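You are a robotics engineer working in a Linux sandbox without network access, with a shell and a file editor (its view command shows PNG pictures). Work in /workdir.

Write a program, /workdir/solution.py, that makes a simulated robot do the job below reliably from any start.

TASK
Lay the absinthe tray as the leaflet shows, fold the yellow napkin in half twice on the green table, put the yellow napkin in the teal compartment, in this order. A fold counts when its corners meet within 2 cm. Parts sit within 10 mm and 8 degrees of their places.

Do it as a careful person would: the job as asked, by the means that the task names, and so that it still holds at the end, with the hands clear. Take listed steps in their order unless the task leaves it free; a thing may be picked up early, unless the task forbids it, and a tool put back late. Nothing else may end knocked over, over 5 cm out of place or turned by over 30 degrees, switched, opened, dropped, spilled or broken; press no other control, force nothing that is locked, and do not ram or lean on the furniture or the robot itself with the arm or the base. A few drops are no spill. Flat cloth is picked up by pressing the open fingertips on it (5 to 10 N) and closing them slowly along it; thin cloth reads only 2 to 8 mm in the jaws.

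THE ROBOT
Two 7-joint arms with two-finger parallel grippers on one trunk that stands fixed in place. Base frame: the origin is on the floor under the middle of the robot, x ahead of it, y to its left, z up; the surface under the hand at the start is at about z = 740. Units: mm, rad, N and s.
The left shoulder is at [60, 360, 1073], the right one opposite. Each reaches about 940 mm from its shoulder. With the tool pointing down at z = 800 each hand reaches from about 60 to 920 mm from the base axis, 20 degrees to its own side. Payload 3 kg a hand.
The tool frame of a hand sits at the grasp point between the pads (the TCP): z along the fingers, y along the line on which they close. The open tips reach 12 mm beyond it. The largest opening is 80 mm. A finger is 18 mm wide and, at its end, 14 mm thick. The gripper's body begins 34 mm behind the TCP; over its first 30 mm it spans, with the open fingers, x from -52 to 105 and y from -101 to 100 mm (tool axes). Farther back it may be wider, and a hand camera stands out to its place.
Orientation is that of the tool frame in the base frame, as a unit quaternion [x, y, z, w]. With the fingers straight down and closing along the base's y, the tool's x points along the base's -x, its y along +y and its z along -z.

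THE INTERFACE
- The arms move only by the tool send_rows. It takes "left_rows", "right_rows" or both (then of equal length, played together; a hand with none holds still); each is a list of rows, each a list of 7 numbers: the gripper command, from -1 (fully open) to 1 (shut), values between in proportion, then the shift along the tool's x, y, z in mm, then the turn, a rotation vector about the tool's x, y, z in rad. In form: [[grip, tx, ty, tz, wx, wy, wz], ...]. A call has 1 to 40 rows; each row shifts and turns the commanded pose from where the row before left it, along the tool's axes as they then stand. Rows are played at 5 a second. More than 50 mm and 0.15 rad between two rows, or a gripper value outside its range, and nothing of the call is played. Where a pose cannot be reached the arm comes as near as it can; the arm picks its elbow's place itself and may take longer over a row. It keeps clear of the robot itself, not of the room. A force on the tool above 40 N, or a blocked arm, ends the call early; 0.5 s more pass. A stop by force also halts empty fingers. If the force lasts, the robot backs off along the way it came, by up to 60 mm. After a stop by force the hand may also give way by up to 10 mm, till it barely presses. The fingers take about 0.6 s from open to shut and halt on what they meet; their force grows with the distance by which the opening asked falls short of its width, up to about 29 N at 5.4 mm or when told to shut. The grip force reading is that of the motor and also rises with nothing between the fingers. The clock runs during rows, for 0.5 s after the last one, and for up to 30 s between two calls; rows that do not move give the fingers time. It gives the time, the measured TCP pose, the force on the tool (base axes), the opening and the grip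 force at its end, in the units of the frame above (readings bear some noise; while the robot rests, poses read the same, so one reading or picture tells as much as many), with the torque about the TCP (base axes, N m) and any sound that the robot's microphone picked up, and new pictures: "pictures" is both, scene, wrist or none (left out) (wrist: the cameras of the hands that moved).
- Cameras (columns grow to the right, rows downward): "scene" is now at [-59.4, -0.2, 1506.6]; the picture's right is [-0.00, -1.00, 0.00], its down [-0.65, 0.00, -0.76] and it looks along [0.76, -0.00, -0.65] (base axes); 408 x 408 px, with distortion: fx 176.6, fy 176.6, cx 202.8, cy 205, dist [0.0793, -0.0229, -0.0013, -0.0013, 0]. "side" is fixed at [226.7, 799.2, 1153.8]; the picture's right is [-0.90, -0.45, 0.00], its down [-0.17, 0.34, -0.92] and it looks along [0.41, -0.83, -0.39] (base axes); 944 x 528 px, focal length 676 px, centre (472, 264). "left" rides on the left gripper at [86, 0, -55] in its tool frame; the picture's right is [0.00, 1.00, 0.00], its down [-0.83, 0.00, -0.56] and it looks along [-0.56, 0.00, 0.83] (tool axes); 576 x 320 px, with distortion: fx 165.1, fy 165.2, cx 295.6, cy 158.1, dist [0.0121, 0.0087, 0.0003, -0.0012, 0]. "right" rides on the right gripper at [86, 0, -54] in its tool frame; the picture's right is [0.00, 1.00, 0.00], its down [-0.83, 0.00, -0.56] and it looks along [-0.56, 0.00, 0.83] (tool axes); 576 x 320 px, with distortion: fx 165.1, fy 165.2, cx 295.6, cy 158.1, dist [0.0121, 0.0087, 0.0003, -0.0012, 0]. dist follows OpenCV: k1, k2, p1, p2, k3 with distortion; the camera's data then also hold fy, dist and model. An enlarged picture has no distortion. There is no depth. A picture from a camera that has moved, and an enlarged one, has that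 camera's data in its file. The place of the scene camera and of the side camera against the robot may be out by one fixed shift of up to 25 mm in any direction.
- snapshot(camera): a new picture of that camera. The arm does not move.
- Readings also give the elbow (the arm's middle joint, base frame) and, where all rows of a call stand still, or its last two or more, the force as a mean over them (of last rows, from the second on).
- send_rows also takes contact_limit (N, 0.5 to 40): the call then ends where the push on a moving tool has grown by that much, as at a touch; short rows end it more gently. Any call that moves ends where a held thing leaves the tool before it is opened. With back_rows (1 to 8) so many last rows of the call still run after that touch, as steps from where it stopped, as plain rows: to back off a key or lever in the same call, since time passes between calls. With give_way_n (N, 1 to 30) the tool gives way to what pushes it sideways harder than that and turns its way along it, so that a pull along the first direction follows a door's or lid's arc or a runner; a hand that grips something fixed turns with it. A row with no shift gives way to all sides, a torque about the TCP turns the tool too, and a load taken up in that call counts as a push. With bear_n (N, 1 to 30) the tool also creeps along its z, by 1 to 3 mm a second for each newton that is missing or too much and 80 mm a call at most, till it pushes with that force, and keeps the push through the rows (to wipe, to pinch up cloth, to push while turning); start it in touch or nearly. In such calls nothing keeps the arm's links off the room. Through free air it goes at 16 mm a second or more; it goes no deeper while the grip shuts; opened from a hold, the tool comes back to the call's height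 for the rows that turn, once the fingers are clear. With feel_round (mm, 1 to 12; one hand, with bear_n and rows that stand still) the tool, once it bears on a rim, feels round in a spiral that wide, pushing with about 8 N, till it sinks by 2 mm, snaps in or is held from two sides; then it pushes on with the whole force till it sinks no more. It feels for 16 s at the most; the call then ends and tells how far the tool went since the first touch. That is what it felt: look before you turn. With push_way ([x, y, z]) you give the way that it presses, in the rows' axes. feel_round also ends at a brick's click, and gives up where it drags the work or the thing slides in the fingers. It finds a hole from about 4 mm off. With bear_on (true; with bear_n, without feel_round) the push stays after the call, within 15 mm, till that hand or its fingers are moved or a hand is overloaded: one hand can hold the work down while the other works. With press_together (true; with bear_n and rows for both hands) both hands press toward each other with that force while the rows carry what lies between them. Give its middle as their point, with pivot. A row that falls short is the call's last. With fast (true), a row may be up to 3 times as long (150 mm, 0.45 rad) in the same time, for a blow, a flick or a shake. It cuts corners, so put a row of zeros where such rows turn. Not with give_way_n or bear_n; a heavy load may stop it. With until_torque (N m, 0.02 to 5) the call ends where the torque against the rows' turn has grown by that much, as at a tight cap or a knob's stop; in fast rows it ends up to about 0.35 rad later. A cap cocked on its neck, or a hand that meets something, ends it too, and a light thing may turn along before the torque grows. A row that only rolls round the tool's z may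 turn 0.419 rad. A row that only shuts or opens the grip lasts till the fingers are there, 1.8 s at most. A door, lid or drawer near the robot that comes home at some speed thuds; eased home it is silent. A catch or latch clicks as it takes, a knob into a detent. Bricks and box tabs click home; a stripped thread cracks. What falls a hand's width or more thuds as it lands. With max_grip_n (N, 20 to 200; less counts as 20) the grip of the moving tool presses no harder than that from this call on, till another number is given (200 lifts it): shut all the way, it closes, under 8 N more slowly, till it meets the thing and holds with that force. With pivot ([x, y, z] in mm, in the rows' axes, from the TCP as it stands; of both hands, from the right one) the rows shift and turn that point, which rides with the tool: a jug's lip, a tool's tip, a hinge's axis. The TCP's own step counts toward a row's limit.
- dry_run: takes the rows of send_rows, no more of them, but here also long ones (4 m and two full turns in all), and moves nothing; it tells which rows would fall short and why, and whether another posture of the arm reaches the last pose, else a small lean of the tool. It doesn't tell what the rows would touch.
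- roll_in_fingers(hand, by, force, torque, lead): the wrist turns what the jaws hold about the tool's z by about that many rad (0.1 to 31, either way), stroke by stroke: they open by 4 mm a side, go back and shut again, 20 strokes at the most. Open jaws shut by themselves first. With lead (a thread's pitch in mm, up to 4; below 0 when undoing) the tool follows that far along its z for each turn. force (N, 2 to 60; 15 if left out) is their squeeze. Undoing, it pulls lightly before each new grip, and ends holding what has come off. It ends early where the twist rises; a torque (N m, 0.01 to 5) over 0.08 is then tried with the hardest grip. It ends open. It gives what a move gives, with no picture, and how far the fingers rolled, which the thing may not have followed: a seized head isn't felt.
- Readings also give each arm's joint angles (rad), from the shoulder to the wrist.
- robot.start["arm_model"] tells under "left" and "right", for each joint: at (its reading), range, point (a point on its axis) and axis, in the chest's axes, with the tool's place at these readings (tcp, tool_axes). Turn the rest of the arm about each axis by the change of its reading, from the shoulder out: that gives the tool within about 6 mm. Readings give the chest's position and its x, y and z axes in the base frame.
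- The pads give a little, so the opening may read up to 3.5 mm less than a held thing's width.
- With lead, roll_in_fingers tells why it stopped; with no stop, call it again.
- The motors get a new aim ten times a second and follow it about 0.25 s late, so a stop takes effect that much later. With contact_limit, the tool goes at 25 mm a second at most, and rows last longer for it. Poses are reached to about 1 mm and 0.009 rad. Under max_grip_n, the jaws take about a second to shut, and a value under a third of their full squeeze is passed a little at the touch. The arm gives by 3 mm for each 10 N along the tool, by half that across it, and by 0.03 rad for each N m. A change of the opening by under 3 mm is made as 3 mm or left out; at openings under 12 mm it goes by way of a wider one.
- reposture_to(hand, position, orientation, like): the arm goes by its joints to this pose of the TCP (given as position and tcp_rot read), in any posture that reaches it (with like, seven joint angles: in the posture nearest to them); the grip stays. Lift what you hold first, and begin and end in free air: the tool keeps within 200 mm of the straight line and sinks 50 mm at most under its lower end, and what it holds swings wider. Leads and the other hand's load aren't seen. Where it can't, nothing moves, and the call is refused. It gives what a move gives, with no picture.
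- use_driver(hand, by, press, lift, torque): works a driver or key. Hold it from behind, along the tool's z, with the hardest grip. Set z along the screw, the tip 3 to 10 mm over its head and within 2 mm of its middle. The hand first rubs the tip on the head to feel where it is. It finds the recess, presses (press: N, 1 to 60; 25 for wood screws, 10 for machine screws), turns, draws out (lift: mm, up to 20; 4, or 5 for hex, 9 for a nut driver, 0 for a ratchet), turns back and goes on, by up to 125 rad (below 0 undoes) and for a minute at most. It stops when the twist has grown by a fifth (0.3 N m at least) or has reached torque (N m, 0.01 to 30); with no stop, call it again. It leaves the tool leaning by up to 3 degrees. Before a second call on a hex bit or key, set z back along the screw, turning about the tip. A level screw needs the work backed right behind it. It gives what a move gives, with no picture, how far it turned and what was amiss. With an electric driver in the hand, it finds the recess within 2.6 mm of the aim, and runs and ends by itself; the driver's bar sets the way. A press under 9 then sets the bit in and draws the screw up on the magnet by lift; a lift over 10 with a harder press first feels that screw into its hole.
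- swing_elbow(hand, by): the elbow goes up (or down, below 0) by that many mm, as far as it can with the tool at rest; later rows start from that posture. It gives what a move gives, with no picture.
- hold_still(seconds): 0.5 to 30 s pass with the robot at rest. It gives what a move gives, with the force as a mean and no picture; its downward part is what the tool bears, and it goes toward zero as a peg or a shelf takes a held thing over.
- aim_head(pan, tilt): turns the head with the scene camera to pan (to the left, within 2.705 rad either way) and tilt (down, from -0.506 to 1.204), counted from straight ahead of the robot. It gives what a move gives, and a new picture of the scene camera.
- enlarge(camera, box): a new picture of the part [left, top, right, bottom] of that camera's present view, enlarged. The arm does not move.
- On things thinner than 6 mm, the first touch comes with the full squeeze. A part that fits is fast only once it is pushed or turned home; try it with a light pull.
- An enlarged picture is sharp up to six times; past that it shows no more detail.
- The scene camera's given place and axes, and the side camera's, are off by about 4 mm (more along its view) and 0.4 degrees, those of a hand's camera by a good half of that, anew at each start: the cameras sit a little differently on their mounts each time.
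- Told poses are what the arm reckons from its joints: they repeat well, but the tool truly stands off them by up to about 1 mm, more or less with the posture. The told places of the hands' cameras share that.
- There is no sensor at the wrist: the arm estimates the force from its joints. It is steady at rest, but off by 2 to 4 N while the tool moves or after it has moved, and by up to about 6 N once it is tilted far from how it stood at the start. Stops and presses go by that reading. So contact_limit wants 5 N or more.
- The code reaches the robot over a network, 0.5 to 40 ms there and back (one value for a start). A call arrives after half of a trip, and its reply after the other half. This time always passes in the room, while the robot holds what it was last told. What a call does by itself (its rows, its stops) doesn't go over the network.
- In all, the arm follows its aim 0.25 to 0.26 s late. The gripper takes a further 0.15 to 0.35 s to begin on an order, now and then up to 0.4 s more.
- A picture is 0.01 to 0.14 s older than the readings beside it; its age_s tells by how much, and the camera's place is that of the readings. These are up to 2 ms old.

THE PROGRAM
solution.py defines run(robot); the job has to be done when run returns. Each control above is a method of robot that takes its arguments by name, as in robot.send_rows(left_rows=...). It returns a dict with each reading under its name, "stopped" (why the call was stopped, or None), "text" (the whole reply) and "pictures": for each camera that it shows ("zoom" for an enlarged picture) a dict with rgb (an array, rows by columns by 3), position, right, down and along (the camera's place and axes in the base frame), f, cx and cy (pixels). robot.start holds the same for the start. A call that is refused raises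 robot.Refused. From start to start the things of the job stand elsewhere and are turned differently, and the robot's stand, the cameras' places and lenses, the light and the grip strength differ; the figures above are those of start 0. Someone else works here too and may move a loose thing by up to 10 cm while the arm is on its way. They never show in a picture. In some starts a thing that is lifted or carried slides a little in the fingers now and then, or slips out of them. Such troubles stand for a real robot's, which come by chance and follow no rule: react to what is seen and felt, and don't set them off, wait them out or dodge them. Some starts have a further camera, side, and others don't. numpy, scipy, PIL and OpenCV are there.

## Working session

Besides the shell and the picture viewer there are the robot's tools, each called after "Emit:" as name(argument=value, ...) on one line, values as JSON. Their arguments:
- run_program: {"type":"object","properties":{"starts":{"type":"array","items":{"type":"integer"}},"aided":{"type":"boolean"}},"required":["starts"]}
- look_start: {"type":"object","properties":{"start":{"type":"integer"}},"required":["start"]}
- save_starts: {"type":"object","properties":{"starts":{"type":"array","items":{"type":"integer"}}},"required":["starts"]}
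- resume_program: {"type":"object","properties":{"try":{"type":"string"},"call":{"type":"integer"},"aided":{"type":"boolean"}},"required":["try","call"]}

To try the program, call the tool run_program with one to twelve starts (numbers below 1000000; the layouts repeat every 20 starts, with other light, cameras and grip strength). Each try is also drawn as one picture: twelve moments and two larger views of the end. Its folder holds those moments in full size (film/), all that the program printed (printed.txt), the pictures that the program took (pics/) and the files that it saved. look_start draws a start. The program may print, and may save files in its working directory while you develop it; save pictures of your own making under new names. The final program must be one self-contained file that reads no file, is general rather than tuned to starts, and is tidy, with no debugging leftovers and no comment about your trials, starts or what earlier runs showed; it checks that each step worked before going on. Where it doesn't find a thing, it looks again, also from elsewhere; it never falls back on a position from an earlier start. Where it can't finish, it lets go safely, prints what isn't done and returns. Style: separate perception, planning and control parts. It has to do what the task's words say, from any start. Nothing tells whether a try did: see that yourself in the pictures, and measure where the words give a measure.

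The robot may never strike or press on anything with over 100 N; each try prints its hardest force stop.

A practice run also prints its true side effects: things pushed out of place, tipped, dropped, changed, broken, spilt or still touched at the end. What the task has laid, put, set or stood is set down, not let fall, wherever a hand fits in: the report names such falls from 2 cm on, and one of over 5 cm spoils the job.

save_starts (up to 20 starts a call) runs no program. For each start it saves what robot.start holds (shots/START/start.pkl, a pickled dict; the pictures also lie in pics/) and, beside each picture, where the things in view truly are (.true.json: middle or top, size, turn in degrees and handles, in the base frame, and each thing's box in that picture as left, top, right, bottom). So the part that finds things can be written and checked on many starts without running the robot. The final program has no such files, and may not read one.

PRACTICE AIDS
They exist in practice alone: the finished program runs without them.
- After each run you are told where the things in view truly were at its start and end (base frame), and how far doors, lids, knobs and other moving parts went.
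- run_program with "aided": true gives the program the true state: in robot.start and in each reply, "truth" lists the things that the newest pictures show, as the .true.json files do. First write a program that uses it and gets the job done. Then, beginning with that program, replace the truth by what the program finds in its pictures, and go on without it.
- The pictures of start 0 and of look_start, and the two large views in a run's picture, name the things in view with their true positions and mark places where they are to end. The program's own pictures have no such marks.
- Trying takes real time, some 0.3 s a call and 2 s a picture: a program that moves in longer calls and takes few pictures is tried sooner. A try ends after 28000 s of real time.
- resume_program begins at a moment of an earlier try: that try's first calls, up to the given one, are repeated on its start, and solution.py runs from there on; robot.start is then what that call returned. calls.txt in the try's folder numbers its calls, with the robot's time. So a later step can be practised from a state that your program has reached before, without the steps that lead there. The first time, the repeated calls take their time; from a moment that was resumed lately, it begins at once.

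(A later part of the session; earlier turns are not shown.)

View /tmp/side0.png

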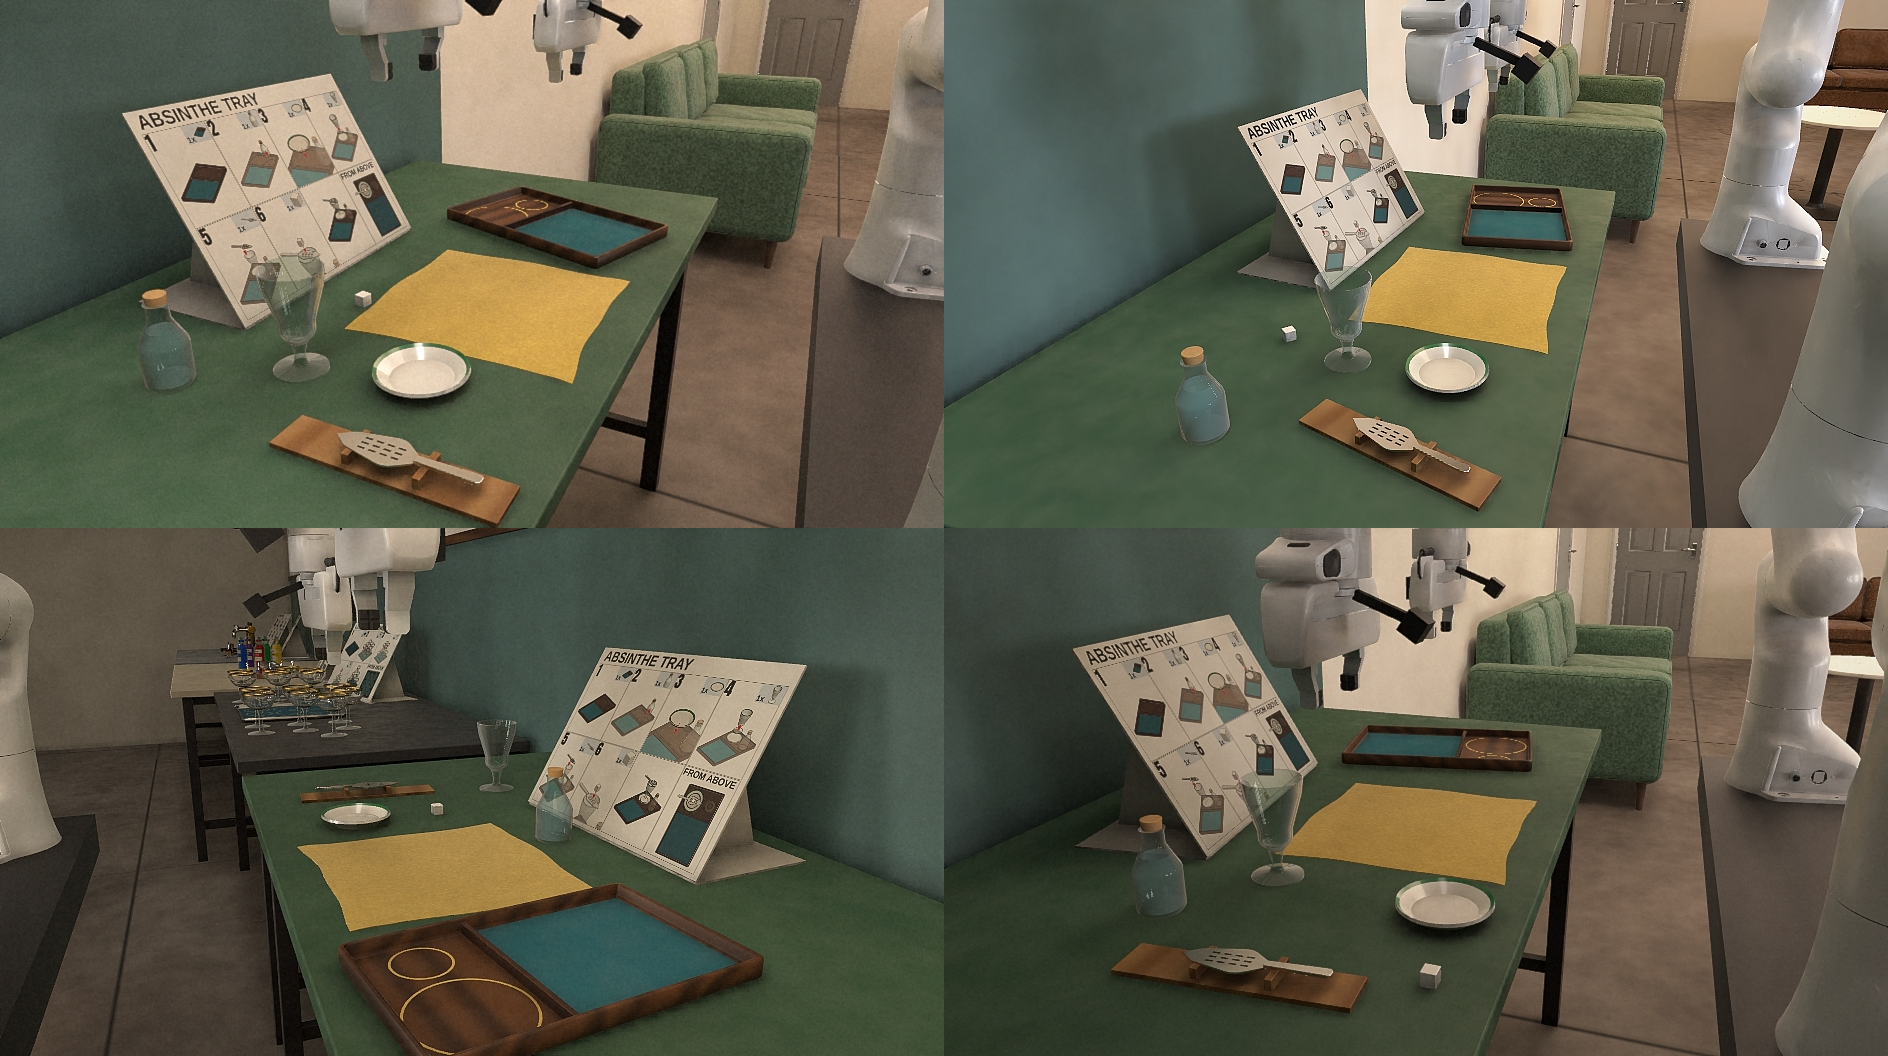

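View /tmp/side1.png

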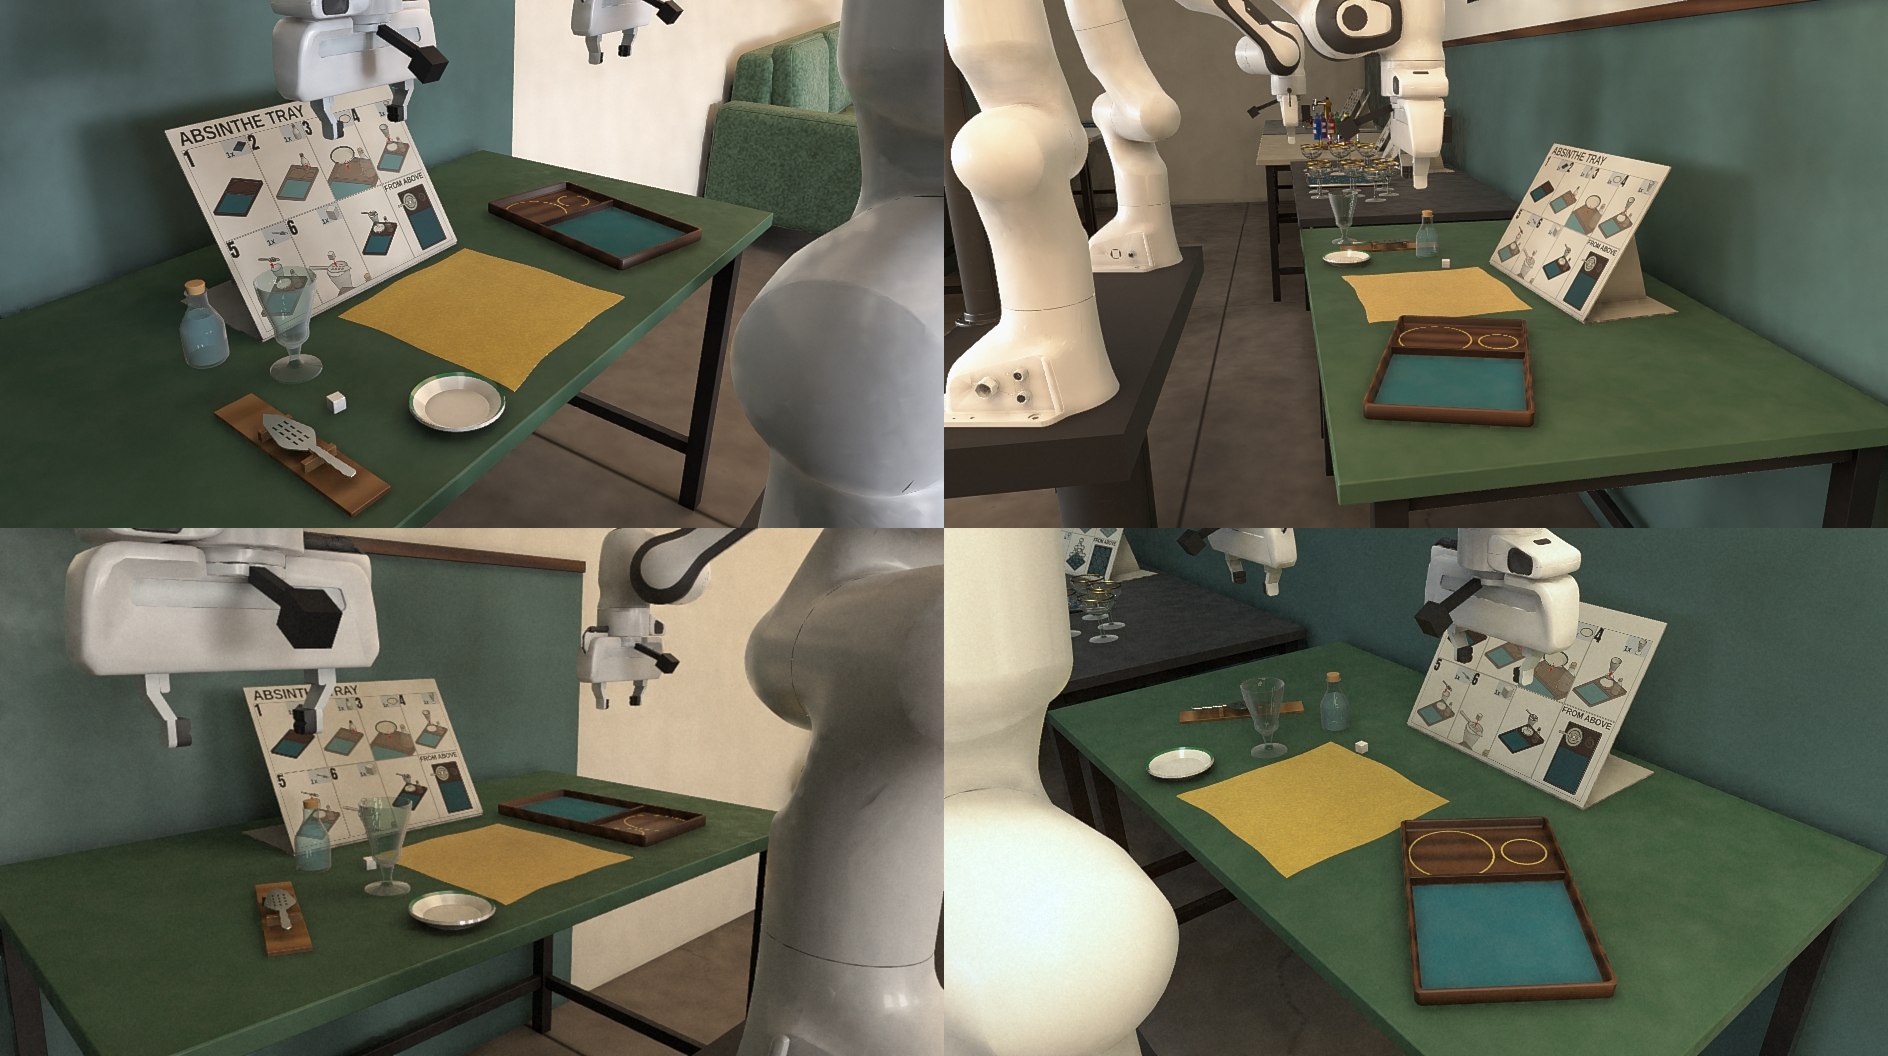

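```bash
cd /workdir; cat > /tmp/tr.py <<'E'
import json,glob,pickle
def truth(s):
    T={}
    for c in ['scene','left','right','side']:
        try: d=json.load(open(f'/workdir/shots/{s}/pics/000_{c}.true.json'))
        except: continue
        for t in d['things']: T[t['name']]=t
    return T
if __name__=='__main__':
  for s in range(20):
    T=truth(s)
    d=pickle.load(open(f'/workdir/shots/{s}/start.pkl','rb'))
    print('==',s,list(d['pictures']),d['left_position'],d['right_position'],d['chest position'],d['head pan, tilt'])
    for n,t in T.items():
        print('   ',n,t.get('centre',t.get('top')),t.get('size'),t.get('yaw'),t.get('foot_top_z',''),t.get('corners',''))
E
python3 /tmp/tr.py
```

```text
== 0 ['scene', 'right', 'left', 'side'] [609.3, 144.2, 1073.0] [566.6, -251.5, 1026.1] [-0.1, -0.1, 1073.1] [-0.002, 0.707]
    walnut serving tray [602.0, -323.0, 751.0] [215.0, 345.0, 22.0] -109.0 [740.0, 762.0] 
    corked water carafe [806.0, 349.0, 794.0] [54.0, 54.0, 108.0] 2.0 [740.0, 848.0] 
    green-rimmed saucer [556.0, 222.0, 749.0] [110.0, 107.0, 18.0] -172.0 [740.0, 757.0] 
    absinthe glass [692.0, 263.0, 803.0] [74.0, 74.0, 127.0] -173.0 [740.0, 867.0] 
    slotted spoon [488.0, 363.0, 760.0] [152.0, 39.0, 4.0] -179.0 [758.0, 762.0] 
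    sugar cube [726.0, 91.0, 748.0] [16.0, 16.0, 16.0] 171.0 [740.0, 756.0] 
    yellow napkin [566.0, 4.0, 740.0] None None  [[720.0, -141.0, 741.0], [706.0, 162.0, 741.0], [403.0, 154.0, 741.0], [416.0, -148.0, 741.0]]
    green table [720.0, 0.0, 740.0] [1280.0, 700.0] -90.0  
    teal compartment [539.0, -302.0, 746.0] [200.0, 198.0] -109.0  
    spoon rest [507.0, 363.0, 749.0] [50.0, 240.0, 18.0] -89.0 [740.0, 758.0] 
    leaflet [916.0, 16.0, 873.0] [420.0, 193.0, 265.0] -89.0 [740.0, 1005.0] 
== 1 ['scene', 'right', 'left', 'side'] [500.5, 161.1, 1056.7] [556.2, -362.7, 1030.9] [0.1, 0.1, 1072.8] [0.031, 0.874]
    walnut serving tray [505.0, -369.0, 751.0] [215.0, 345.0, 22.0] -168.0 [740.0, 762.0] 
    corked water carafe [699.0, 450.0, 794.0] [54.0, 54.0, 108.0] -124.0 [740.0, 848.0] 
    green-rimmed saucer [469.0, 252.0, 749.0] [110.0, 107.0, 18.0] -116.0 [740.0, 757.0] 
    absinthe glass [608.0, 263.0, 803.0] [74.0, 74.0, 127.0] -152.0 [740.0, 867.0] 
    slotted spoon [464.0, 412.0, 760.0] [152.0, 39.0, 4.0] 166.0 [758.0, 762.0] 
    sugar cube [714.0, 240.0, 748.0] [16.0, 16.0, 16.0] 143.0 [740.0, 756.0] 
    yellow napkin [516.0, 4.0, 740.0] None None  [[670.0, -141.0, 741.0], [656.0, 162.0, 741.0], [353.0, 154.0, 741.0], [366.0, -148.0, 741.0]]
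    green table [670.0, 0.0, 740.0] [1280.0, 700.0] -90.0  
    teal compartment [491.0, -305.0, 746.0] [200.0, 198.0] -168.0  
    spoon rest [482.0, 408.0, 749.0] [50.0, 240.0, 18.0] -104.0 [740.0, 758.0] 
    leaflet [811.0, -128.0, 873.0] [420.0, 193.0, 265.0] -93.0 [740.0, 1005.0] 
== 2 ['scene', 'right', 'left', 'side'] [515.3, 239.0, 1011.1] [485.0, -199.5, 1068.6] [-0.2, -0.1, 1072.9] [0.045, 0.988]
    walnut serving tray [623.0, -251.0, 751.0] [215.0, 345.0, 22.0] 97.0 [740.0, 762.0] 
    corked water carafe [813.0, 105.0, 794.0] [54.0, 54.0, 108.0] 175.0 [740.0, 848.0] 
    green-rimmed saucer [558.0, 295.0, 749.0] [110.0, 107.0, 18.0] -115.0 [740.0, 757.0] 
    absinthe glass [852.0, 414.0, 803.0] [74.0, 74.0, 127.0] -180.0 [740.0, 867.0] 
    slotted spoon [596.0, 458.0, 760.0] [152.0, 39.0, 4.0] 175.0 [758.0, 762.0] 
    sugar cube [695.0, 297.0, 748.0] [16.0, 16.0, 16.0] 4.0 [740.0, 756.0] 
    yellow napkin [616.0, 54.0, 740.0] None None  [[770.0, -91.0, 741.0], [756.0, 212.0, 741.0], [453.0, 204.0, 741.0], [466.0, -98.0, 741.0]]
    green table [770.0, 50.0, 740.0] [1280.0, 700.0] -90.0  
    teal compartment [689.0, -243.0, 746.0] [200.0, 198.0] 97.0  
    spoon rest [615.0, 456.0, 749.0] [50.0, 240.0, 18.0] -95.0 [740.0, 758.0] 
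== 3 ['scene', 'right', 'left', 'side'] [575.1, 246.4, 985.6] [610.6, -250.0, 990.3] [0.1, -0.1, 1072.9] [0.002, 0.843]
    walnut serving tray [638.0, -368.0, 751.0] [215.0, 345.0, 22.0] 100.0 [740.0, 762.0] 
    corked water carafe [754.0, 332.0, 794.0] [54.0, 54.0, 108.0] 29.0 [740.0, 848.0] 
    green-rimmed saucer [451.0, 242.0, 749.0] [110.0, 107.0, 18.0] -73.0 [740.0, 757.0] 
    absinthe glass [671.0, 218.0, 803.0] [74.0, 74.0, 127.0] 71.0 [740.0, 867.0] 
    slotted spoon [580.0, 422.0, 760.0] [152.0, 39.0, 4.0] -176.0 [758.0, 762.0] 
    sugar cube [426.0, 374.0, 748.0] [16.0, 16.0, 16.0] -91.0 [740.0, 756.0] 
    yellow napkin [566.0, 4.0, 740.0] None None  [[720.0, -141.0, 741.0], [706.0, 162.0, 741.0], [403.0, 154.0, 741.0], [416.0, -148.0, 741.0]]
    green table [720.0, 0.0, 740.0] [1280.0, 700.0] -90.0  
    teal compartment [703.0, -356.0, 746.0] [200.0, 198.0] 100.0  
    spoon rest [599.0, 424.0, 749.0] [50.0, 240.0, 18.0] -86.0 [740.0, 758.0] 
    leaflet [897.0, 8.0, 873.0] [420.0, 193.0, 265.0] -84.0 [740.0, 1005.0] 
== 4 ['scene', 'right', 'left', 'side'] [613.8, 215.4, 1057.1] [613.2, -320.2, 1062.4] [0.1, 0.1, 1072.9] [0.024, 0.89]
    walnut serving tray [656.0, -367.0, 751.0] [215.0, 345.0, 22.0] -104.0 [740.0, 762.0] 
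    corked water carafe [804.0, 340.0, 794.0] [54.0, 54.0, 108.0] -155.0 [740.0, 848.0] 
    green-rimmed saucer [481.0, 226.0, 749.0] [110.0, 107.0, 18.0] 16.0 [740.0, 757.0] 
    absinthe glass [694.0, 286.0, 803.0] [74.0, 74.0, 127.0] -21.0 [740.0, 867.0] 
    slotted spoon [551.0, 387.0, 760.0] [152.0, 39.0, 4.0] 178.0 [758.0, 762.0] 
    sugar cube [593.0, 309.0, 748.0] [16.0, 16.0, 16.0] 170.0 [740.0, 756.0] 
    yellow napkin [616.0, 4.0, 740.0] None None  [[770.0, -140.0, 741.0], [756.0, 162.0, 741.0], [453.0, 154.0, 741.0], [466.0, -148.0, 741.0]]
    green table [770.0, 0.0, 740.0] [1280.0, 700.0] -90.0  
    teal compartment [592.0, -351.0, 746.0] [200.0, 198.0] -104.0  
    spoon rest [570.0, 386.0, 749.0] [50.0, 240.0, 18.0] -92.0 [740.0, 758.0] 
    leaflet [883.0, 65.0, 873.0] [420.0, 193.0, 265.0] -88.0 [740.0, 1005.0] 
== 5 ['scene', 'right', 'left', 'side'] [398.1, 610.2, 996.2] [553.4, -324.7, 1022.7] [0.1, -0.0, 1073.1] [0.009, 0.815]
    walnut serving tray [605.0, -377.0, 751.0] [215.0, 345.0, 22.0] -17.0 [740.0, 762.0] 
    corked water carafe [696.0, 284.0, 794.0] [54.0, 54.0, 108.0] -79.0 [740.0, 848.0] 
    green-rimmed saucer [504.0, 263.0, 749.0] [110.0, 107.0, 18.0] -80.0 [740.0, 757.0] 
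    absinthe glass [517.0, 469.0, 803.0] [74.0, 74.0, 127.0] -133.0 [740.0, 867.0] 
    slotted spoon [601.0, 375.0, 760.0] [152.0, 39.0, 4.0] 180.0 [758.0, 762.0] 
    sugar cube [718.0, 183.0, 748.0] [16.0, 16.0, 16.0] 168.0 [740.0, 756.0] 
    yellow napkin [650.0, 3.0, 740.0] None None  [[808.0, -137.0, 741.0], [786.0, 165.0, 741.0], [483.0, 149.0, 741.0], [504.0, -153.0, 741.0]]
    green table [770.0, 0.0, 740.0] [1280.0, 700.0] -90.0  
    teal compartment [586.0, -440.0, 746.0] [200.0, 198.0] -17.0  
    spoon rest [620.0, 375.0, 749.0] [50.0, 240.0, 18.0] -90.0 [740.0, 758.0] 
== 6 ['scene', 'right', 'left', 'side'] [340.4, 672.2, 1032.6] [649.4, -153.1, 982.3] [0.0, -0.1, 1072.9] [-0.016, 0.675]
    walnut serving tray [735.0, -216.0, 751.0] [215.0, 345.0, 22.0] 93.0 [740.0, 762.0] 
    corked water carafe [834.0, 354.0, 794.0] [54.0, 54.0, 108.0] -136.0 [740.0, 848.0] 
    green-rimmed saucer [537.0, 326.0, 749.0] [110.0, 107.0, 18.0] -85.0 [740.0, 757.0] 
    absinthe glass [679.0, 325.0, 803.0] [74.0, 74.0, 127.0] 152.0 [740.0, 867.0] 
    slotted spoon [670.0, 492.0, 760.0] [152.0, 39.0, 4.0] 158.0 [758.0, 762.0] 
    sugar cube [779.0, 288.0, 748.0] [16.0, 16.0, 16.0] -101.0 [740.0, 756.0] 
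    yellow napkin [688.0, 95.0, 740.0] None None  [[843.0, -48.0, 741.0], [827.0, 254.0, 741.0], [523.0, 244.0, 741.0], [539.0, -58.0, 741.0]]
    green table [820.0, 100.0, 740.0] [1280.0, 700.0] -90.0  
    teal compartment [801.0, -212.0, 746.0] [200.0, 198.0] 93.0  
== 7 ['scene', 'right', 'left', 'side'] [581.1, 258.6, 1049.4] [619.5, -204.9, 1033.1] [0.2, 0.2, 1073.1] [0.126, 0.819]
    walnut serving tray [583.0, -261.0, 751.0] [215.0, 345.0, 22.0] -38.0 [740.0, 762.0] 
    corked water carafe [751.0, 308.0, 794.0] [54.0, 54.0, 108.0] -127.0 [740.0, 848.0] 
    green-rimmed saucer [449.0, 334.0, 749.0] [110.0, 107.0, 18.0] 87.0 [740.0, 757.0] 
    absinthe glass [599.0, 298.0, 803.0] [74.0, 74.0, 127.0] 3.0 [740.0, 867.0] 
    slotted spoon [633.0, 493.0, 760.0] [152.0, 39.0, 4.0] 153.0 [758.0, 762.0] 
    sugar cube [726.0, 194.0, 748.0] [16.0, 16.0, 16.0] 96.0 [740.0, 756.0] 
    yellow napkin [566.0, 104.0, 740.0] None None  [[720.0, -41.0, 741.0], [706.0, 262.0, 741.0], [403.0, 254.0, 741.0], [416.0, -48.0, 741.0]]
    green table [720.0, 100.0, 740.0] [1280.0, 700.0] -90.0  
    teal compartment [543.0, -313.0, 746.0] [200.0, 198.0] -38.0  
    spoon rest [650.0, 484.0, 749.0] [50.0, 240.0, 18.0] -117.0 [740.0, 758.0] 
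    leaflet [954.0, 15.0, 873.0] [420.0, 193.0, 265.0] -91.0 [740.0, 1005.0] 
== 8 ['scene', 'right', 'left', 'side'] [527.4, 174.0, 1068.5] [476.8, -253.3, 998.0] [0.0, -0.0, 1072.8] [-0.068, 0.745]
    walnut serving tray [672.0, -430.0, 751.0] [215.0, 345.0, 22.0] -85.0 [740.0, 762.0] 
    corked water carafe [768.0, 220.0, 794.0] [54.0, 54.0, 108.0] 40.0 [740.0, 848.0] 
    green-rimmed saucer [542.0, 170.0, 749.0] [110.0, 107.0, 18.0] -91.0 [740.0, 757.0] 
    absinthe glass [613.0, 420.0, 803.0] [74.0, 74.0, 127.0] -74.0 [740.0, 867.0] 
    slotted spoon [651.0, 325.0, 760.0] [152.0, 39.0, 4.0] 180.0 [758.0, 762.0] 
    sugar cube [566.0, 251.0, 748.0] [16.0, 16.0, 16.0] 2.0 [740.0, 756.0] 
    yellow napkin [650.0, -15.0, 740.0] None None  [[802.0, -160.0, 741.0], [790.0, 142.0, 741.0], [490.0, 137.0, 741.0], [499.0, -164.0, 741.0]]
    green table [820.0, -50.0, 740.0] [1280.0, 700.0] -90.0  
    teal compartment [606.0, -435.0, 746.0] [200.0, 198.0] -85.0  
    spoon rest [670.0, 325.0, 749.0] [50.0, 240.0, 18.0] -90.0 [740.0, 758.0] 
== 9 ['scene', 'right', 'left', 'side'] [498.9, 164.1, 1027.9] [621.7, -305.4, 995.2] [0.2, 0.1, 1073.0] [-0.056, 1.007]
    walnut serving tray [630.0, -337.0, 751.0] [215.0, 345.0, 22.0] 90.0 [740.0, 762.0] 
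    corked water carafe [709.0, 185.0, 794.0] [54.0, 54.0, 108.0] -177.0 [740.0, 848.0] 
    green-rimmed saucer [546.0, 192.0, 749.0] [110.0, 107.0, 18.0] -92.0 [740.0, 757.0] 
    absinthe glass [867.0, 294.0, 803.0] [74.0, 74.0, 127.0] 91.0 [740.0, 867.0] 
    slotted spoon [633.0, 335.0, 760.0] [152.0, 39.0, 4.0] -171.0 [758.0, 762.0] 
    sugar cube [735.0, 13.0, 748.0] [16.0, 16.0, 16.0] -12.0 [740.0, 756.0] 
    yellow napkin [566.0, -46.0, 740.0] None None  [[720.0, -191.0, 741.0], [706.0, 112.0, 741.0], [403.0, 104.0, 741.0], [416.0, -198.0, 741.0]]
    green table [720.0, -50.0, 740.0] [1280.0, 700.0] -90.0  
    teal compartment [696.0, -337.0, 746.0] [200.0, 198.0] 90.0  
    spoon rest [652.0, 338.0, 749.0] [50.0, 240.0, 18.0] -81.0 [740.0, 758.0] 
    leaflet [957.0, -159.0, 873.0] [420.0, 193.0, 265.0] -89.0 [740.0, 1005.0] 
== 10 ['scene', 'right', 'left', 'side'] [545.4, 1.3, 1070.0] [464.2, -431.6, 1059.7] [0.1, 0.1, 1073.0] [-0.136, 0.852]
    walnut serving tray [535.0, -536.0, 751.0] [215.0, 345.0, 22.0] -81.0 [740.0, 762.0] 
    corked water carafe [564.0, 114.0, 794.0] [54.0, 54.0, 108.0] 178.0 [740.0, 848.0] 
    green-rimmed saucer [383.0, 170.0, 749.0] [110.0, 107.0, 18.0] -88.0 [740.0, 757.0] 
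    absinthe glass [759.0, 249.0, 803.0] [74.0, 74.0, 127.0] 40.0 [740.0, 867.0] 
    slotted spoon [479.0, 314.0, 760.0] [152.0, 39.0, 4.0] -152.0 [758.0, 762.0] 
    sugar cube [498.0, 101.0, 748.0] [16.0, 16.0, 16.0] -33.0 [740.0, 756.0] 
    yellow napkin [476.0, -106.0, 740.0] None None  [[627.0, -253.0, 741.0], [619.0, 50.0, 741.0], [315.0, 47.0, 741.0], [324.0, -256.0, 741.0]]
    green table [620.0, -100.0, 740.0] [1280.0, 700.0] -90.0  
    teal compartment [470.0, -546.0, 746.0] [200.0, 198.0] -81.0  
    leaflet [771.0, -124.0, 873.0] [420.0, 193.0, 265.0] -88.0 [740.0, 1005.0] 
== 11 ['scene', 'right', 'left', 'side'] [415.8, 582.4, 981.6] [551.1, -419.0, 1040.5] [0.0, -0.0, 1073.0] [-0.065, 0.981]
    walnut serving tray [773.0, -477.0, 751.0] [215.0, 345.0, 22.0] -77.0 [740.0, 762.0] 
    corked water carafe [876.0, 352.0, 794.0] [54.0, 54.0, 108.0] -53.0 [740.0, 848.0] 
    green-rimmed saucer [600.0, 179.0, 749.0] [110.0, 107.0, 18.0] -96.0 [740.0, 757.0] 
    absinthe glass [862.0, 211.0, 803.0] [74.0, 74.0, 127.0] 103.0 [740.0, 867.0] 
    slotted spoon [656.0, 335.0, 760.0] [152.0, 39.0, 4.0] -159.0 [758.0, 762.0] 
    sugar cube [871.0, -65.0, 748.0] [16.0, 16.0, 16.0] -76.0 [740.0, 756.0] 
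    yellow napkin [666.0, -46.0, 740.0] None None  [[820.0, -191.0, 741.0], [806.0, 112.0, 741.0], [503.0, 104.0, 741.0], [516.0, -198.0, 741.0]]
    green table [820.0, -50.0, 740.0] [1280.0, 700.0] -90.0  
    teal compartment [709.0, -491.0, 746.0] [200.0, 198.0] -77.0  
    spoon rest [674.0, 342.0, 749.0] [50.0, 240.0, 18.0] -69.0 [740.0, 758.0] 
== 12 ['scene', 'right', 'left', 'side'] [480.6, 67.3, 1039.6] [579.4, -350.2, 1050.2] [0.0, 0.1, 1073.1] [-0.049, 0.862]
    walnut serving tray [486.0, -429.0, 751.0] [215.0, 345.0, 22.0] 130.0 [740.0, 762.0] 
    corked water carafe [352.0, 402.0, 794.0] [54.0, 54.0, 108.0] -109.0 [740.0, 848.0] 
    green-rimmed saucer [345.0, 202.0, 749.0] [110.0, 107.0, 18.0] -92.0 [740.0, 757.0] 
    absinthe glass [468.0, 235.0, 803.0] [74.0, 74.0, 127.0] 92.0 [740.0, 867.0] 
    slotted spoon [536.0, 337.0, 760.0] [152.0, 39.0, 4.0] 177.0 [758.0, 762.0] 
    sugar cube [481.0, 42.0, 749.0] [16.0, 16.0, 16.0] -70.0 [741.0, 757.0] 
    yellow napkin [466.0, -46.0, 740.0] None None  [[620.0, -191.0, 741.0], [606.0, 112.0, 741.0], [303.0, 104.0, 741.0], [316.0, -198.0, 741.0]]
    green table [620.0, -50.0, 740.0] [1280.0, 700.0] -90.0  
    teal compartment [536.0, -387.0, 746.0] [200.0, 198.0] 130.0  
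    leaflet [779.0, 69.0, 873.0] [420.0, 193.0, 265.0] -85.0 [740.0, 1005.0] 
    spoon rest [555.0, 336.0, 749.0] [50.0, 240.0, 18.0] -93.0 [740.0, 758.0] 
== 13 ['scene', 'right', 'left', 'side'] [494.7, 161.7, 1055.6] [436.6, -294.5, 982.4] [-0.1, 0.0, 1073.2] [0.019, 0.902]
    walnut serving tray [673.0, -414.0, 751.0] [215.0, 345.0, 22.0] 65.0 [740.0, 762.0] 
    corked water carafe [788.0, 158.0, 794.0] [54.0, 54.0, 108.0] 119.0 [740.0, 848.0] 
    green-rimmed saucer [435.0, 242.0, 749.0] [110.0, 107.0, 18.0] -26.0 [740.0, 757.0] 
    absinthe glass [577.0, 214.0, 803.0] [74.0, 74.0, 127.0] -5.0 [740.0, 867.0] 
    slotted spoon [567.0, 368.0, 760.0] [152.0, 39.0, 4.0] 180.0 [758.0, 762.0] 
    sugar cube [719.0, 437.0, 748.0] [16.0, 16.0, 16.0] -84.0 [740.0, 756.0] 
    yellow napkin [543.0, -3.0, 740.0] None None  [[705.0, -138.0, 741.0], [673.0, 163.0, 741.0], [371.0, 137.0, 741.0], [403.0, -164.0, 741.0]]
    green table [720.0, 0.0, 740.0] [1280.0, 700.0] -90.0  
    teal compartment [733.0, -443.0, 746.0] [200.0, 198.0] 65.0  
    spoon rest [586.0, 368.0, 749.0] [50.0, 240.0, 18.0] -90.0 [740.0, 758.0] 
== 14 ['scene', 'right', 'left', 'side'] [530.8, 26.7, 1000.2] [473.3, -403.6, 1008.7] [0.1, 0.0, 1073.1] [0.059, 0.658]
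    walnut serving tray [670.0, -493.0, 751.0] [215.0, 345.0, 22.0] 170.0 [740.0, 762.0] 
    corked water carafe [777.0, 154.0, 794.0] [54.0, 54.0, 108.0] 41.0 [740.0, 848.0] 
    green-rimmed saucer [512.0, 159.0, 749.0] [110.0, 107.0, 18.0] -90.0 [740.0, 757.0] 
    absinthe glass [660.0, 154.0, 803.0] [74.0, 74.0, 127.0] 139.0 [740.0, 867.0] 
    slotted spoon [608.0, 261.0, 760.0] [152.0, 39.0, 4.0] -177.0 [758.0, 762.0] 
    sugar cube [758.0, 344.0, 748.0] [16.0, 16.0, 16.0] 115.0 [740.0, 756.0] 
    yellow napkin [604.0, -77.0, 740.0] None None  [[757.0, 69.0, 741.0], [454.0, 86.0, 741.0], [442.0, -216.0, 741.0], [745.0, -234.0, 741.0]]
    green table [770.0, -100.0, 740.0] [1280.0, 700.0] -90.0  
    teal compartment [681.0, -428.0, 746.0] [200.0, 198.0] 170.0  
    spoon rest [627.0, 262.0, 749.0] [50.0, 240.0, 18.0] -87.0 [740.0, 758.0] 
== 15 ['scene', 'right', 'left', 'side'] [616.9, 111.7, 999.5] [484.6, -235.8, 995.5] [0.2, -0.1, 1073.0] [-0.033, 0.667]
    walnut serving tray [714.0, -431.0, 751.0] [215.0, 345.0, 22.0] -134.0 [740.0, 762.0] 
    corked water carafe [783.0, 160.0, 794.0] [54.0, 54.0, 108.0] -89.0 [740.0, 848.0] 
    green-rimmed saucer [554.0, 225.0, 749.0] [110.0, 107.0, 18.0] -180.0 [740.0, 757.0] 
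    absinthe glass [689.0, 156.0, 803.0] [74.0, 74.0, 127.0] -100.0 [740.0, 867.0] 
    slotted spoon [689.0, 345.0, 760.0] [152.0, 39.0, 4.0] -165.0 [758.0, 762.0] 
    sugar cube [807.0, 54.0, 749.0] [16.0, 16.0, 16.0] -4.0 [741.0, 757.0] 
    yellow napkin [666.0, -46.0, 740.0] None None  [[820.0, -191.0, 741.0], [806.0, 112.0, 741.0], [503.0, 104.0, 741.0], [516.0, -198.0, 741.0]]
    green table [820.0, -50.0, 740.0] [1280.0, 700.0] -90.0  
    teal compartment [666.0, -385.0, 746.0] [200.0, 198.0] -134.0  
    spoon rest [708.0, 350.0, 749.0] [50.0, 240.0, 18.0] -75.0 [740.0, 758.0] 
    leaflet [965.0, 36.0, 873.0] [420.0, 193.0, 265.0] -93.0 [740.0, 1005.0] 
== 16 ['scene', 'right', 'left', 'side'] [505.8, 164.9, 983.0] [558.1, -233.0, 977.9] [-0.0, -0.1, 1073.0] [-0.012, 0.901]
    walnut serving tray [512.0, -321.0, 751.0] [215.0, 345.0, 22.0] -108.0 [740.0, 762.0] 
    corked water carafe [667.0, 34.0, 794.0] [54.0, 54.0, 108.0] -122.0 [740.0, 848.0] 
    green-rimmed saucer [380.0, 251.0, 749.0] [110.0, 107.0, 18.0] -102.0 [740.0, 757.0] 
    absinthe glass [553.0, 250.0, 803.0] [74.0, 74.0, 127.0] -118.0 [740.0, 867.0] 
    slotted spoon [449.0, 366.0, 760.0] [152.0, 39.0, 4.0] 177.0 [758.0, 762.0] 
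    sugar cube [411.0, 94.0, 749.0] [16.0, 16.0, 16.0] 61.0 [741.0, 757.0] 
    yellow napkin [466.0, 4.0, 740.0] None None  [[620.0, -141.0, 741.0], [606.0, 162.0, 741.0], [303.0, 154.0, 741.0], [316.0, -148.0, 741.0]]
    green table [620.0, 0.0, 740.0] [1280.0, 700.0] -90.0  
    teal compartment [449.0, -300.0, 746.0] [200.0, 198.0] -108.0  
    spoon rest [468.0, 365.0, 749.0] [50.0, 240.0, 18.0] -93.0 [740.0, 758.0] 
    leaflet [853.0, 12.0, 873.0] [420.0, 193.0, 265.0] -89.0 [740.0, 1005.0] 
== 17 ['scene', 'right', 'left', 'side'] [534.6, 285.9, 1050.5] [555.8, -132.7, 995.6] [0.1, -0.1, 1073.1] [-0.065, 0.817]
    walnut serving tray [659.0, -206.0, 751.0] [215.0, 345.0, 22.0] 76.0 [740.0, 762.0] 
    corked water carafe [815.0, 295.0, 794.0] [54.0, 54.0, 108.0] 42.0 [740.0, 848.0] 
    green-rimmed saucer [527.0, 340.0, 749.0] [110.0, 107.0, 18.0] -93.0 [740.0, 757.0] 
    absinthe glass [705.0, 350.0, 803.0] [74.0, 74.0, 127.0] -93.0 [740.0, 867.0] 
    slotted spoon [706.0, 505.0, 760.0] [152.0, 39.0, 4.0] 152.0 [758.0, 762.0] 
    sugar cube [613.0, 305.0, 748.0] [16.0, 16.0, 16.0] -152.0 [740.0, 756.0] 
    yellow napkin [616.0, 104.0, 740.0] None None  [[770.0, -41.0, 741.0], [756.0, 262.0, 741.0], [453.0, 254.0, 741.0], [466.0, -48.0, 741.0]]
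    green table [770.0, 100.0, 740.0] [1280.0, 700.0] -90.0  
    teal compartment [723.0, -222.0, 746.0] [200.0, 198.0] 76.0  
    spoon rest [723.0, 497.0, 749.0] [50.0, 240.0, 18.0] -118.0 [740.0, 758.0] 
== 18 ['scene', 'right', 'left', 'side'] [575.4, 203.9, 1001.3] [469.5, -323.2, 989.1] [0.0, 0.0, 1072.9] [-0.002, 0.745]
    walnut serving tray [584.0, -408.0, 751.0] [215.0, 345.0, 22.0] -163.0 [740.0, 762.0] 
    corked water carafe [656.0, 218.0, 794.0] [54.0, 54.0, 108.0] 92.0 [740.0, 848.0] 
    green-rimmed saucer [439.0, 247.0, 749.0] [110.0, 107.0, 18.0] 176.0 [740.0, 757.0] 
    absinthe glass [709.0, 380.0, 803.0] [74.0, 74.0, 127.0] -34.0 [740.0, 867.0] 
    slotted spoon [436.0, 395.0, 760.0] [152.0, 39.0, 4.0] 161.0 [758.0, 762.0] 
    sugar cube [531.0, 63.0, 749.0] [16.0, 16.0, 16.0] 179.0 [741.0, 757.0] 
    yellow napkin [516.0, 4.0, 740.0] None None  [[670.0, -141.0, 741.0], [656.0, 162.0, 741.0], [353.0, 154.0, 741.0], [366.0, -148.0, 741.0]]
    green table [670.0, 0.0, 740.0] [1280.0, 700.0] -90.0  
    teal compartment [565.0, -345.0, 746.0] [200.0, 198.0] -163.0  
    spoon rest [454.0, 389.0, 749.0] [50.0, 240.0, 18.0] -109.0 [740.0, 758.0] 
    leaflet [884.0, 79.0, 873.0] [420.0, 193.0, 265.0] -87.0 [740.0, 1005.0] 
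== 19 ['scene', 'right', 'left', 'side'] [676.5, 172.9, 997.9] [546.0, -383.3, 981.7] [-0.1, -0.2, 1072.9] [-0.014, 0.965]
    walnut serving tray [637.0, -381.0, 751.0] [215.0, 345.0, 22.0] -22.0 [740.0, 762.0] 
    corked water carafe [810.0, 212.0, 794.0] [54.0, 54.0, 108.0] 175.0 [740.0, 848.0] 
    green-rimmed saucer [526.0, 243.0, 749.0] [110.0, 107.0, 18.0] -25.0 [740.0, 757.0] 
    absinthe glass [634.0, 485.0, 803.0] [74.0, 74.0, 127.0] 75.0 [740.0, 867.0] 
    slotted spoon [543.0, 376.0, 760.0] [152.0, 39.0, 4.0] 177.0 [758.0, 762.0] 
    sugar cube [776.0, 412.0, 748.0] [16.0, 16.0, 16.0] 60.0 [740.0, 756.0] 
    yellow napkin [616.0, 4.0, 740.0] None None  [[770.0, -141.0, 741.0], [756.0, 162.0, 741.0], [453.0, 154.0, 741.0], [466.0, -148.0, 741.0]]
    green table [770.0, 0.0, 740.0] [1280.0, 700.0] -90.0  
    teal compartment [612.0, -442.0, 746.0] [200.0, 198.0] -22.0  
    spoon rest [562.0, 375.0, 749.0] [50.0, 240.0, 18.0] -93.0 [740.0, 758.0] 
    leaflet [983.0, -56.0, 873.0] [420.0, 193.0, 265.0] -81.0 [740.0, 1005.0] 
```

```bash
cd /workdir; cat > solution.py <<'E'
import numpy as np, pickle
from PIL import Image
def run(robot):
    T={t['name']:t for t in robot.start['truth']} if isinstance(robot.start['truth'],list) else robot.start['truth']
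    print(robot.start['truth'])
    print([a for a in dir(robot) if not a.startswith('_')])
    for box in ([110,60,420,340],[120,70,280,220],[250,70,410,220],[180,190,340,340],[290,140,420,270]):
        r=robot.enlarge(camera='side',box=box)
        print(r['text']); print({k:(v if k!='rgb' else v.shape) for k,v in r['pictures']['zoom'].items()})
    for box in ([160,150,235,210],[140,250,240,320]):
        r=robot.enlarge(camera='scene',box=box)
        print(r['text']); print({k:(v if k!='rgb' else v.shape) for k,v in r['pictures']['zoom'].items()})
    r=robot.enlarge(camera='left',box=[140,160,340,305])
    print(r['text']); print({k:(v if k!='rgb' else v.shape) for k,v in r['pictures']['zoom'].items()})
    # tilt the left hand toward the leaflet
    r=robot.send_rows(left_rows=[[-1,30,-25,0,0,0,0]]*5+[[-1,0,0,0,0,-0.1,0]]*3,pictures='wrist')
    print(r['text'])
    for box in ([0,0,576,320],[180,40,420,200],[180,40,300,120],[290,40,410,120],[180,110,300,190],[290,110,410,190]):
        r=robot.enlarge(camera='left',box=box)
        print(r['text']); print({k:(v if k!='rgb' else v.shape) for k,v in r['pictures']['zoom'].items()})
E
```

```text
(no output)
```

Emit:
run_program(starts=[0], aided=true)

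```text
start 0: the program ran to its end; ended at 3 s after 15 calls; force stops 0; side effects: none; picture: runs/002_start0/film.png
truly, at the start (base frame, mm): walnut serving tray middle [602.0, -323.0, 751.0], turned -109.0 degrees; corked water carafe middle [806.0, 349.0, 794.0], turned 2.0 degrees; green-rimmed saucer middle [556.0, 222.0, 749.0], turned -172.0 degrees; absinthe glass middle [692.0, 263.0, 803.0], turned -173.0 degrees; slotted spoon middle [488.0, 363.0, 760.0], turned -179.0 degrees; sugar cube middle [726.0, 91.0, 748.0], turned 171.0 degrees; yellow napkin middle [566.0, 4.0, 740.0], its own corners [[403.0, 154.0, 741.0], [416.0, -148.0, 741.0], [720.0, -141.0, 741.0], [706.0, 162.0, 741.0]], 100% lying open; green table top [720.0, 0.0, 740.0], turned -90.0 degrees; teal compartment top [539.0, -302.0, 746.0], turned -109.0 degrees; spoon rest middle [507.0, 363.0, 749.0], turned -89.0 degrees; leaflet middle [916.0, 16.0, 873.0], turned -89.0 degrees
truly, at the end (base frame, mm): walnut serving tray middle [602.0, -323.0, 751.0], turned -109.0 degrees; corked water carafe middle [806.0, 349.0, 794.0], turned 2.0 degrees; green-rimmed saucer middle [556.0, 222.0, 749.0], turned -172.0 degrees; absinthe glass middle [692.0, 263.0, 803.0], turned -173.0 degrees; slotted spoon middle [488.0, 363.0, 760.0], turned -179.0 degrees; sugar cube middle [726.0, 91.0, 748.0], turned 171.0 degrees; yellow napkin middle [566.0, 4.0, 740.0], its own corners [[403.0, 154.0, 741.0], [416.0, -148.0, 741.0], [720.0, -141.0, 741.0], [706.0, 162.0, 741.0]], 100% lying open; green table top [720.0, 0.0, 740.0], turned -90.0 degrees; teal compartment top [539.0, -302.0, 746.0], turned -109.0 degrees

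left_ft_torque: [0.26, -0.03, 0.0]
left_opening: 79.9
left_finger_force: 0.2
left_joint angles: [0.452, -0.175, 0.291, 2.325, -0.218, 0.773, 0.887]
left_elbow: [69.9, 329.0, 1398.0]
right_position: [566.6, -251.5, 1026.1]
right_tcp_rot: [-0.001, 1.0, 0.0, 0.0]
right_contact_force: [-0.1, 0.6, 0.2]
right_ft_torque: [-0.15, -0.08, -0.04]
right_opening: 79.9
right_finger_force: 0.0
right_joint angles: [0.129, -0.037, 0.08, 2.236, 0.003, 0.942, 0.206]
right_elbow: [129.1, -343.9, 1391.9]
left joints allow a turn about the tool's z of: [4.538, -1.222]
chest position: [-0.1, 0.0, 1073.1]
chest axes: [[1.0, 0.0, 0.0], [0.0, 1.0, -0.0001], [0.0, 0.0001, 1.0]]
head pan, tilt: [-0.002, 0.707]
1.02 times; it has an f, cx and cy of its own
{'position': array([ 360.7,   20.3, 1099.6]), 'right': array([-2.0e-04,  1.0e+00, -1.6e-03]), 'down': array([0.6234, 0.0014, 0.782 ]), 'along': array([ 0.782 , -0.0008, -0.6234]), 'f': 168.2, 'cx': 292.4, 'cy': 158.2, 'age_s': 0.128, 'rgb': (320, 576, 3)}
2.01 times; it has an f, cx and cy of its own
{'position': array([ 360.7,   20.3, 1099.7]), 'right': array([-1.0e-04,  1.0e+00, -1.6e-03]), 'down': array([0.6235, 0.0014, 0.7819]), 'along': array([ 0.7819, -0.001 , -0.6235]), 'f': 332.3, 'cx': 278.7, 'cy': 235.7, 'age_s': 0.135, 'rgb': (320, 576, 3)}
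4.03 times; it has an f, cx and cy of its own
{'position': array([ 360.7,   20.2, 1099.7]), 'right': array([ 0.    ,  1.    , -0.0016]), 'down': array([0.6235, 0.0013, 0.7819]), 'along': array([ 0.7819, -0.0011, -0.6235]), 'f': 665.2, 'cx': 509.1, 'cy': 472.0, 'age_s': 0.132, 'rgb': (320, 576, 3)}
4.04 times; it has an f, cx and cy of its own
{'position': array([ 360.7,   20.2, 1099.7]), 'right': array([ 1.0e-04,  1.0e+00, -1.7e-03]), 'down': array([0.6236, 0.0013, 0.7818]), 'along': array([ 0.7818, -0.0012, -0.6236]), 'f': 666.6, 'cx': 69.7, 'cy': 472.6, 'age_s': 0.138, 'rgb': (320, 576, 3)}
4.00 times; it has an f, cx and cy of its own
{'position': array([ 360.7,   20.2, 1099.7]), 'right': array([ 2.0e-04,  1.0e+00, -1.7e-03]), 'down': array([0.6236, 0.0013, 0.7818]), 'along': array([ 0.7818, -0.0013, -0.6236]), 'f': 661.2, 'cx': 508.2, 'cy': 192.1, 'age_s': 0.111, 'rgb': (320, 576, 3)}
4.01 times; it has an f, cx and cy of its own
{'position': array([ 360.8,   20.3, 1099.7]), 'right': array([ 3.0e-04,  1.0e+00, -1.7e-03]), 'down': array([0.6237, 0.0013, 0.7817]), 'along': array([ 0.7817, -0.0013, -0.6237]), 'f': 661.9, 'cx': 71.0, 'cy': 192.4, 'age_s': 0.141, 'rgb': (320, 576, 3)}
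```

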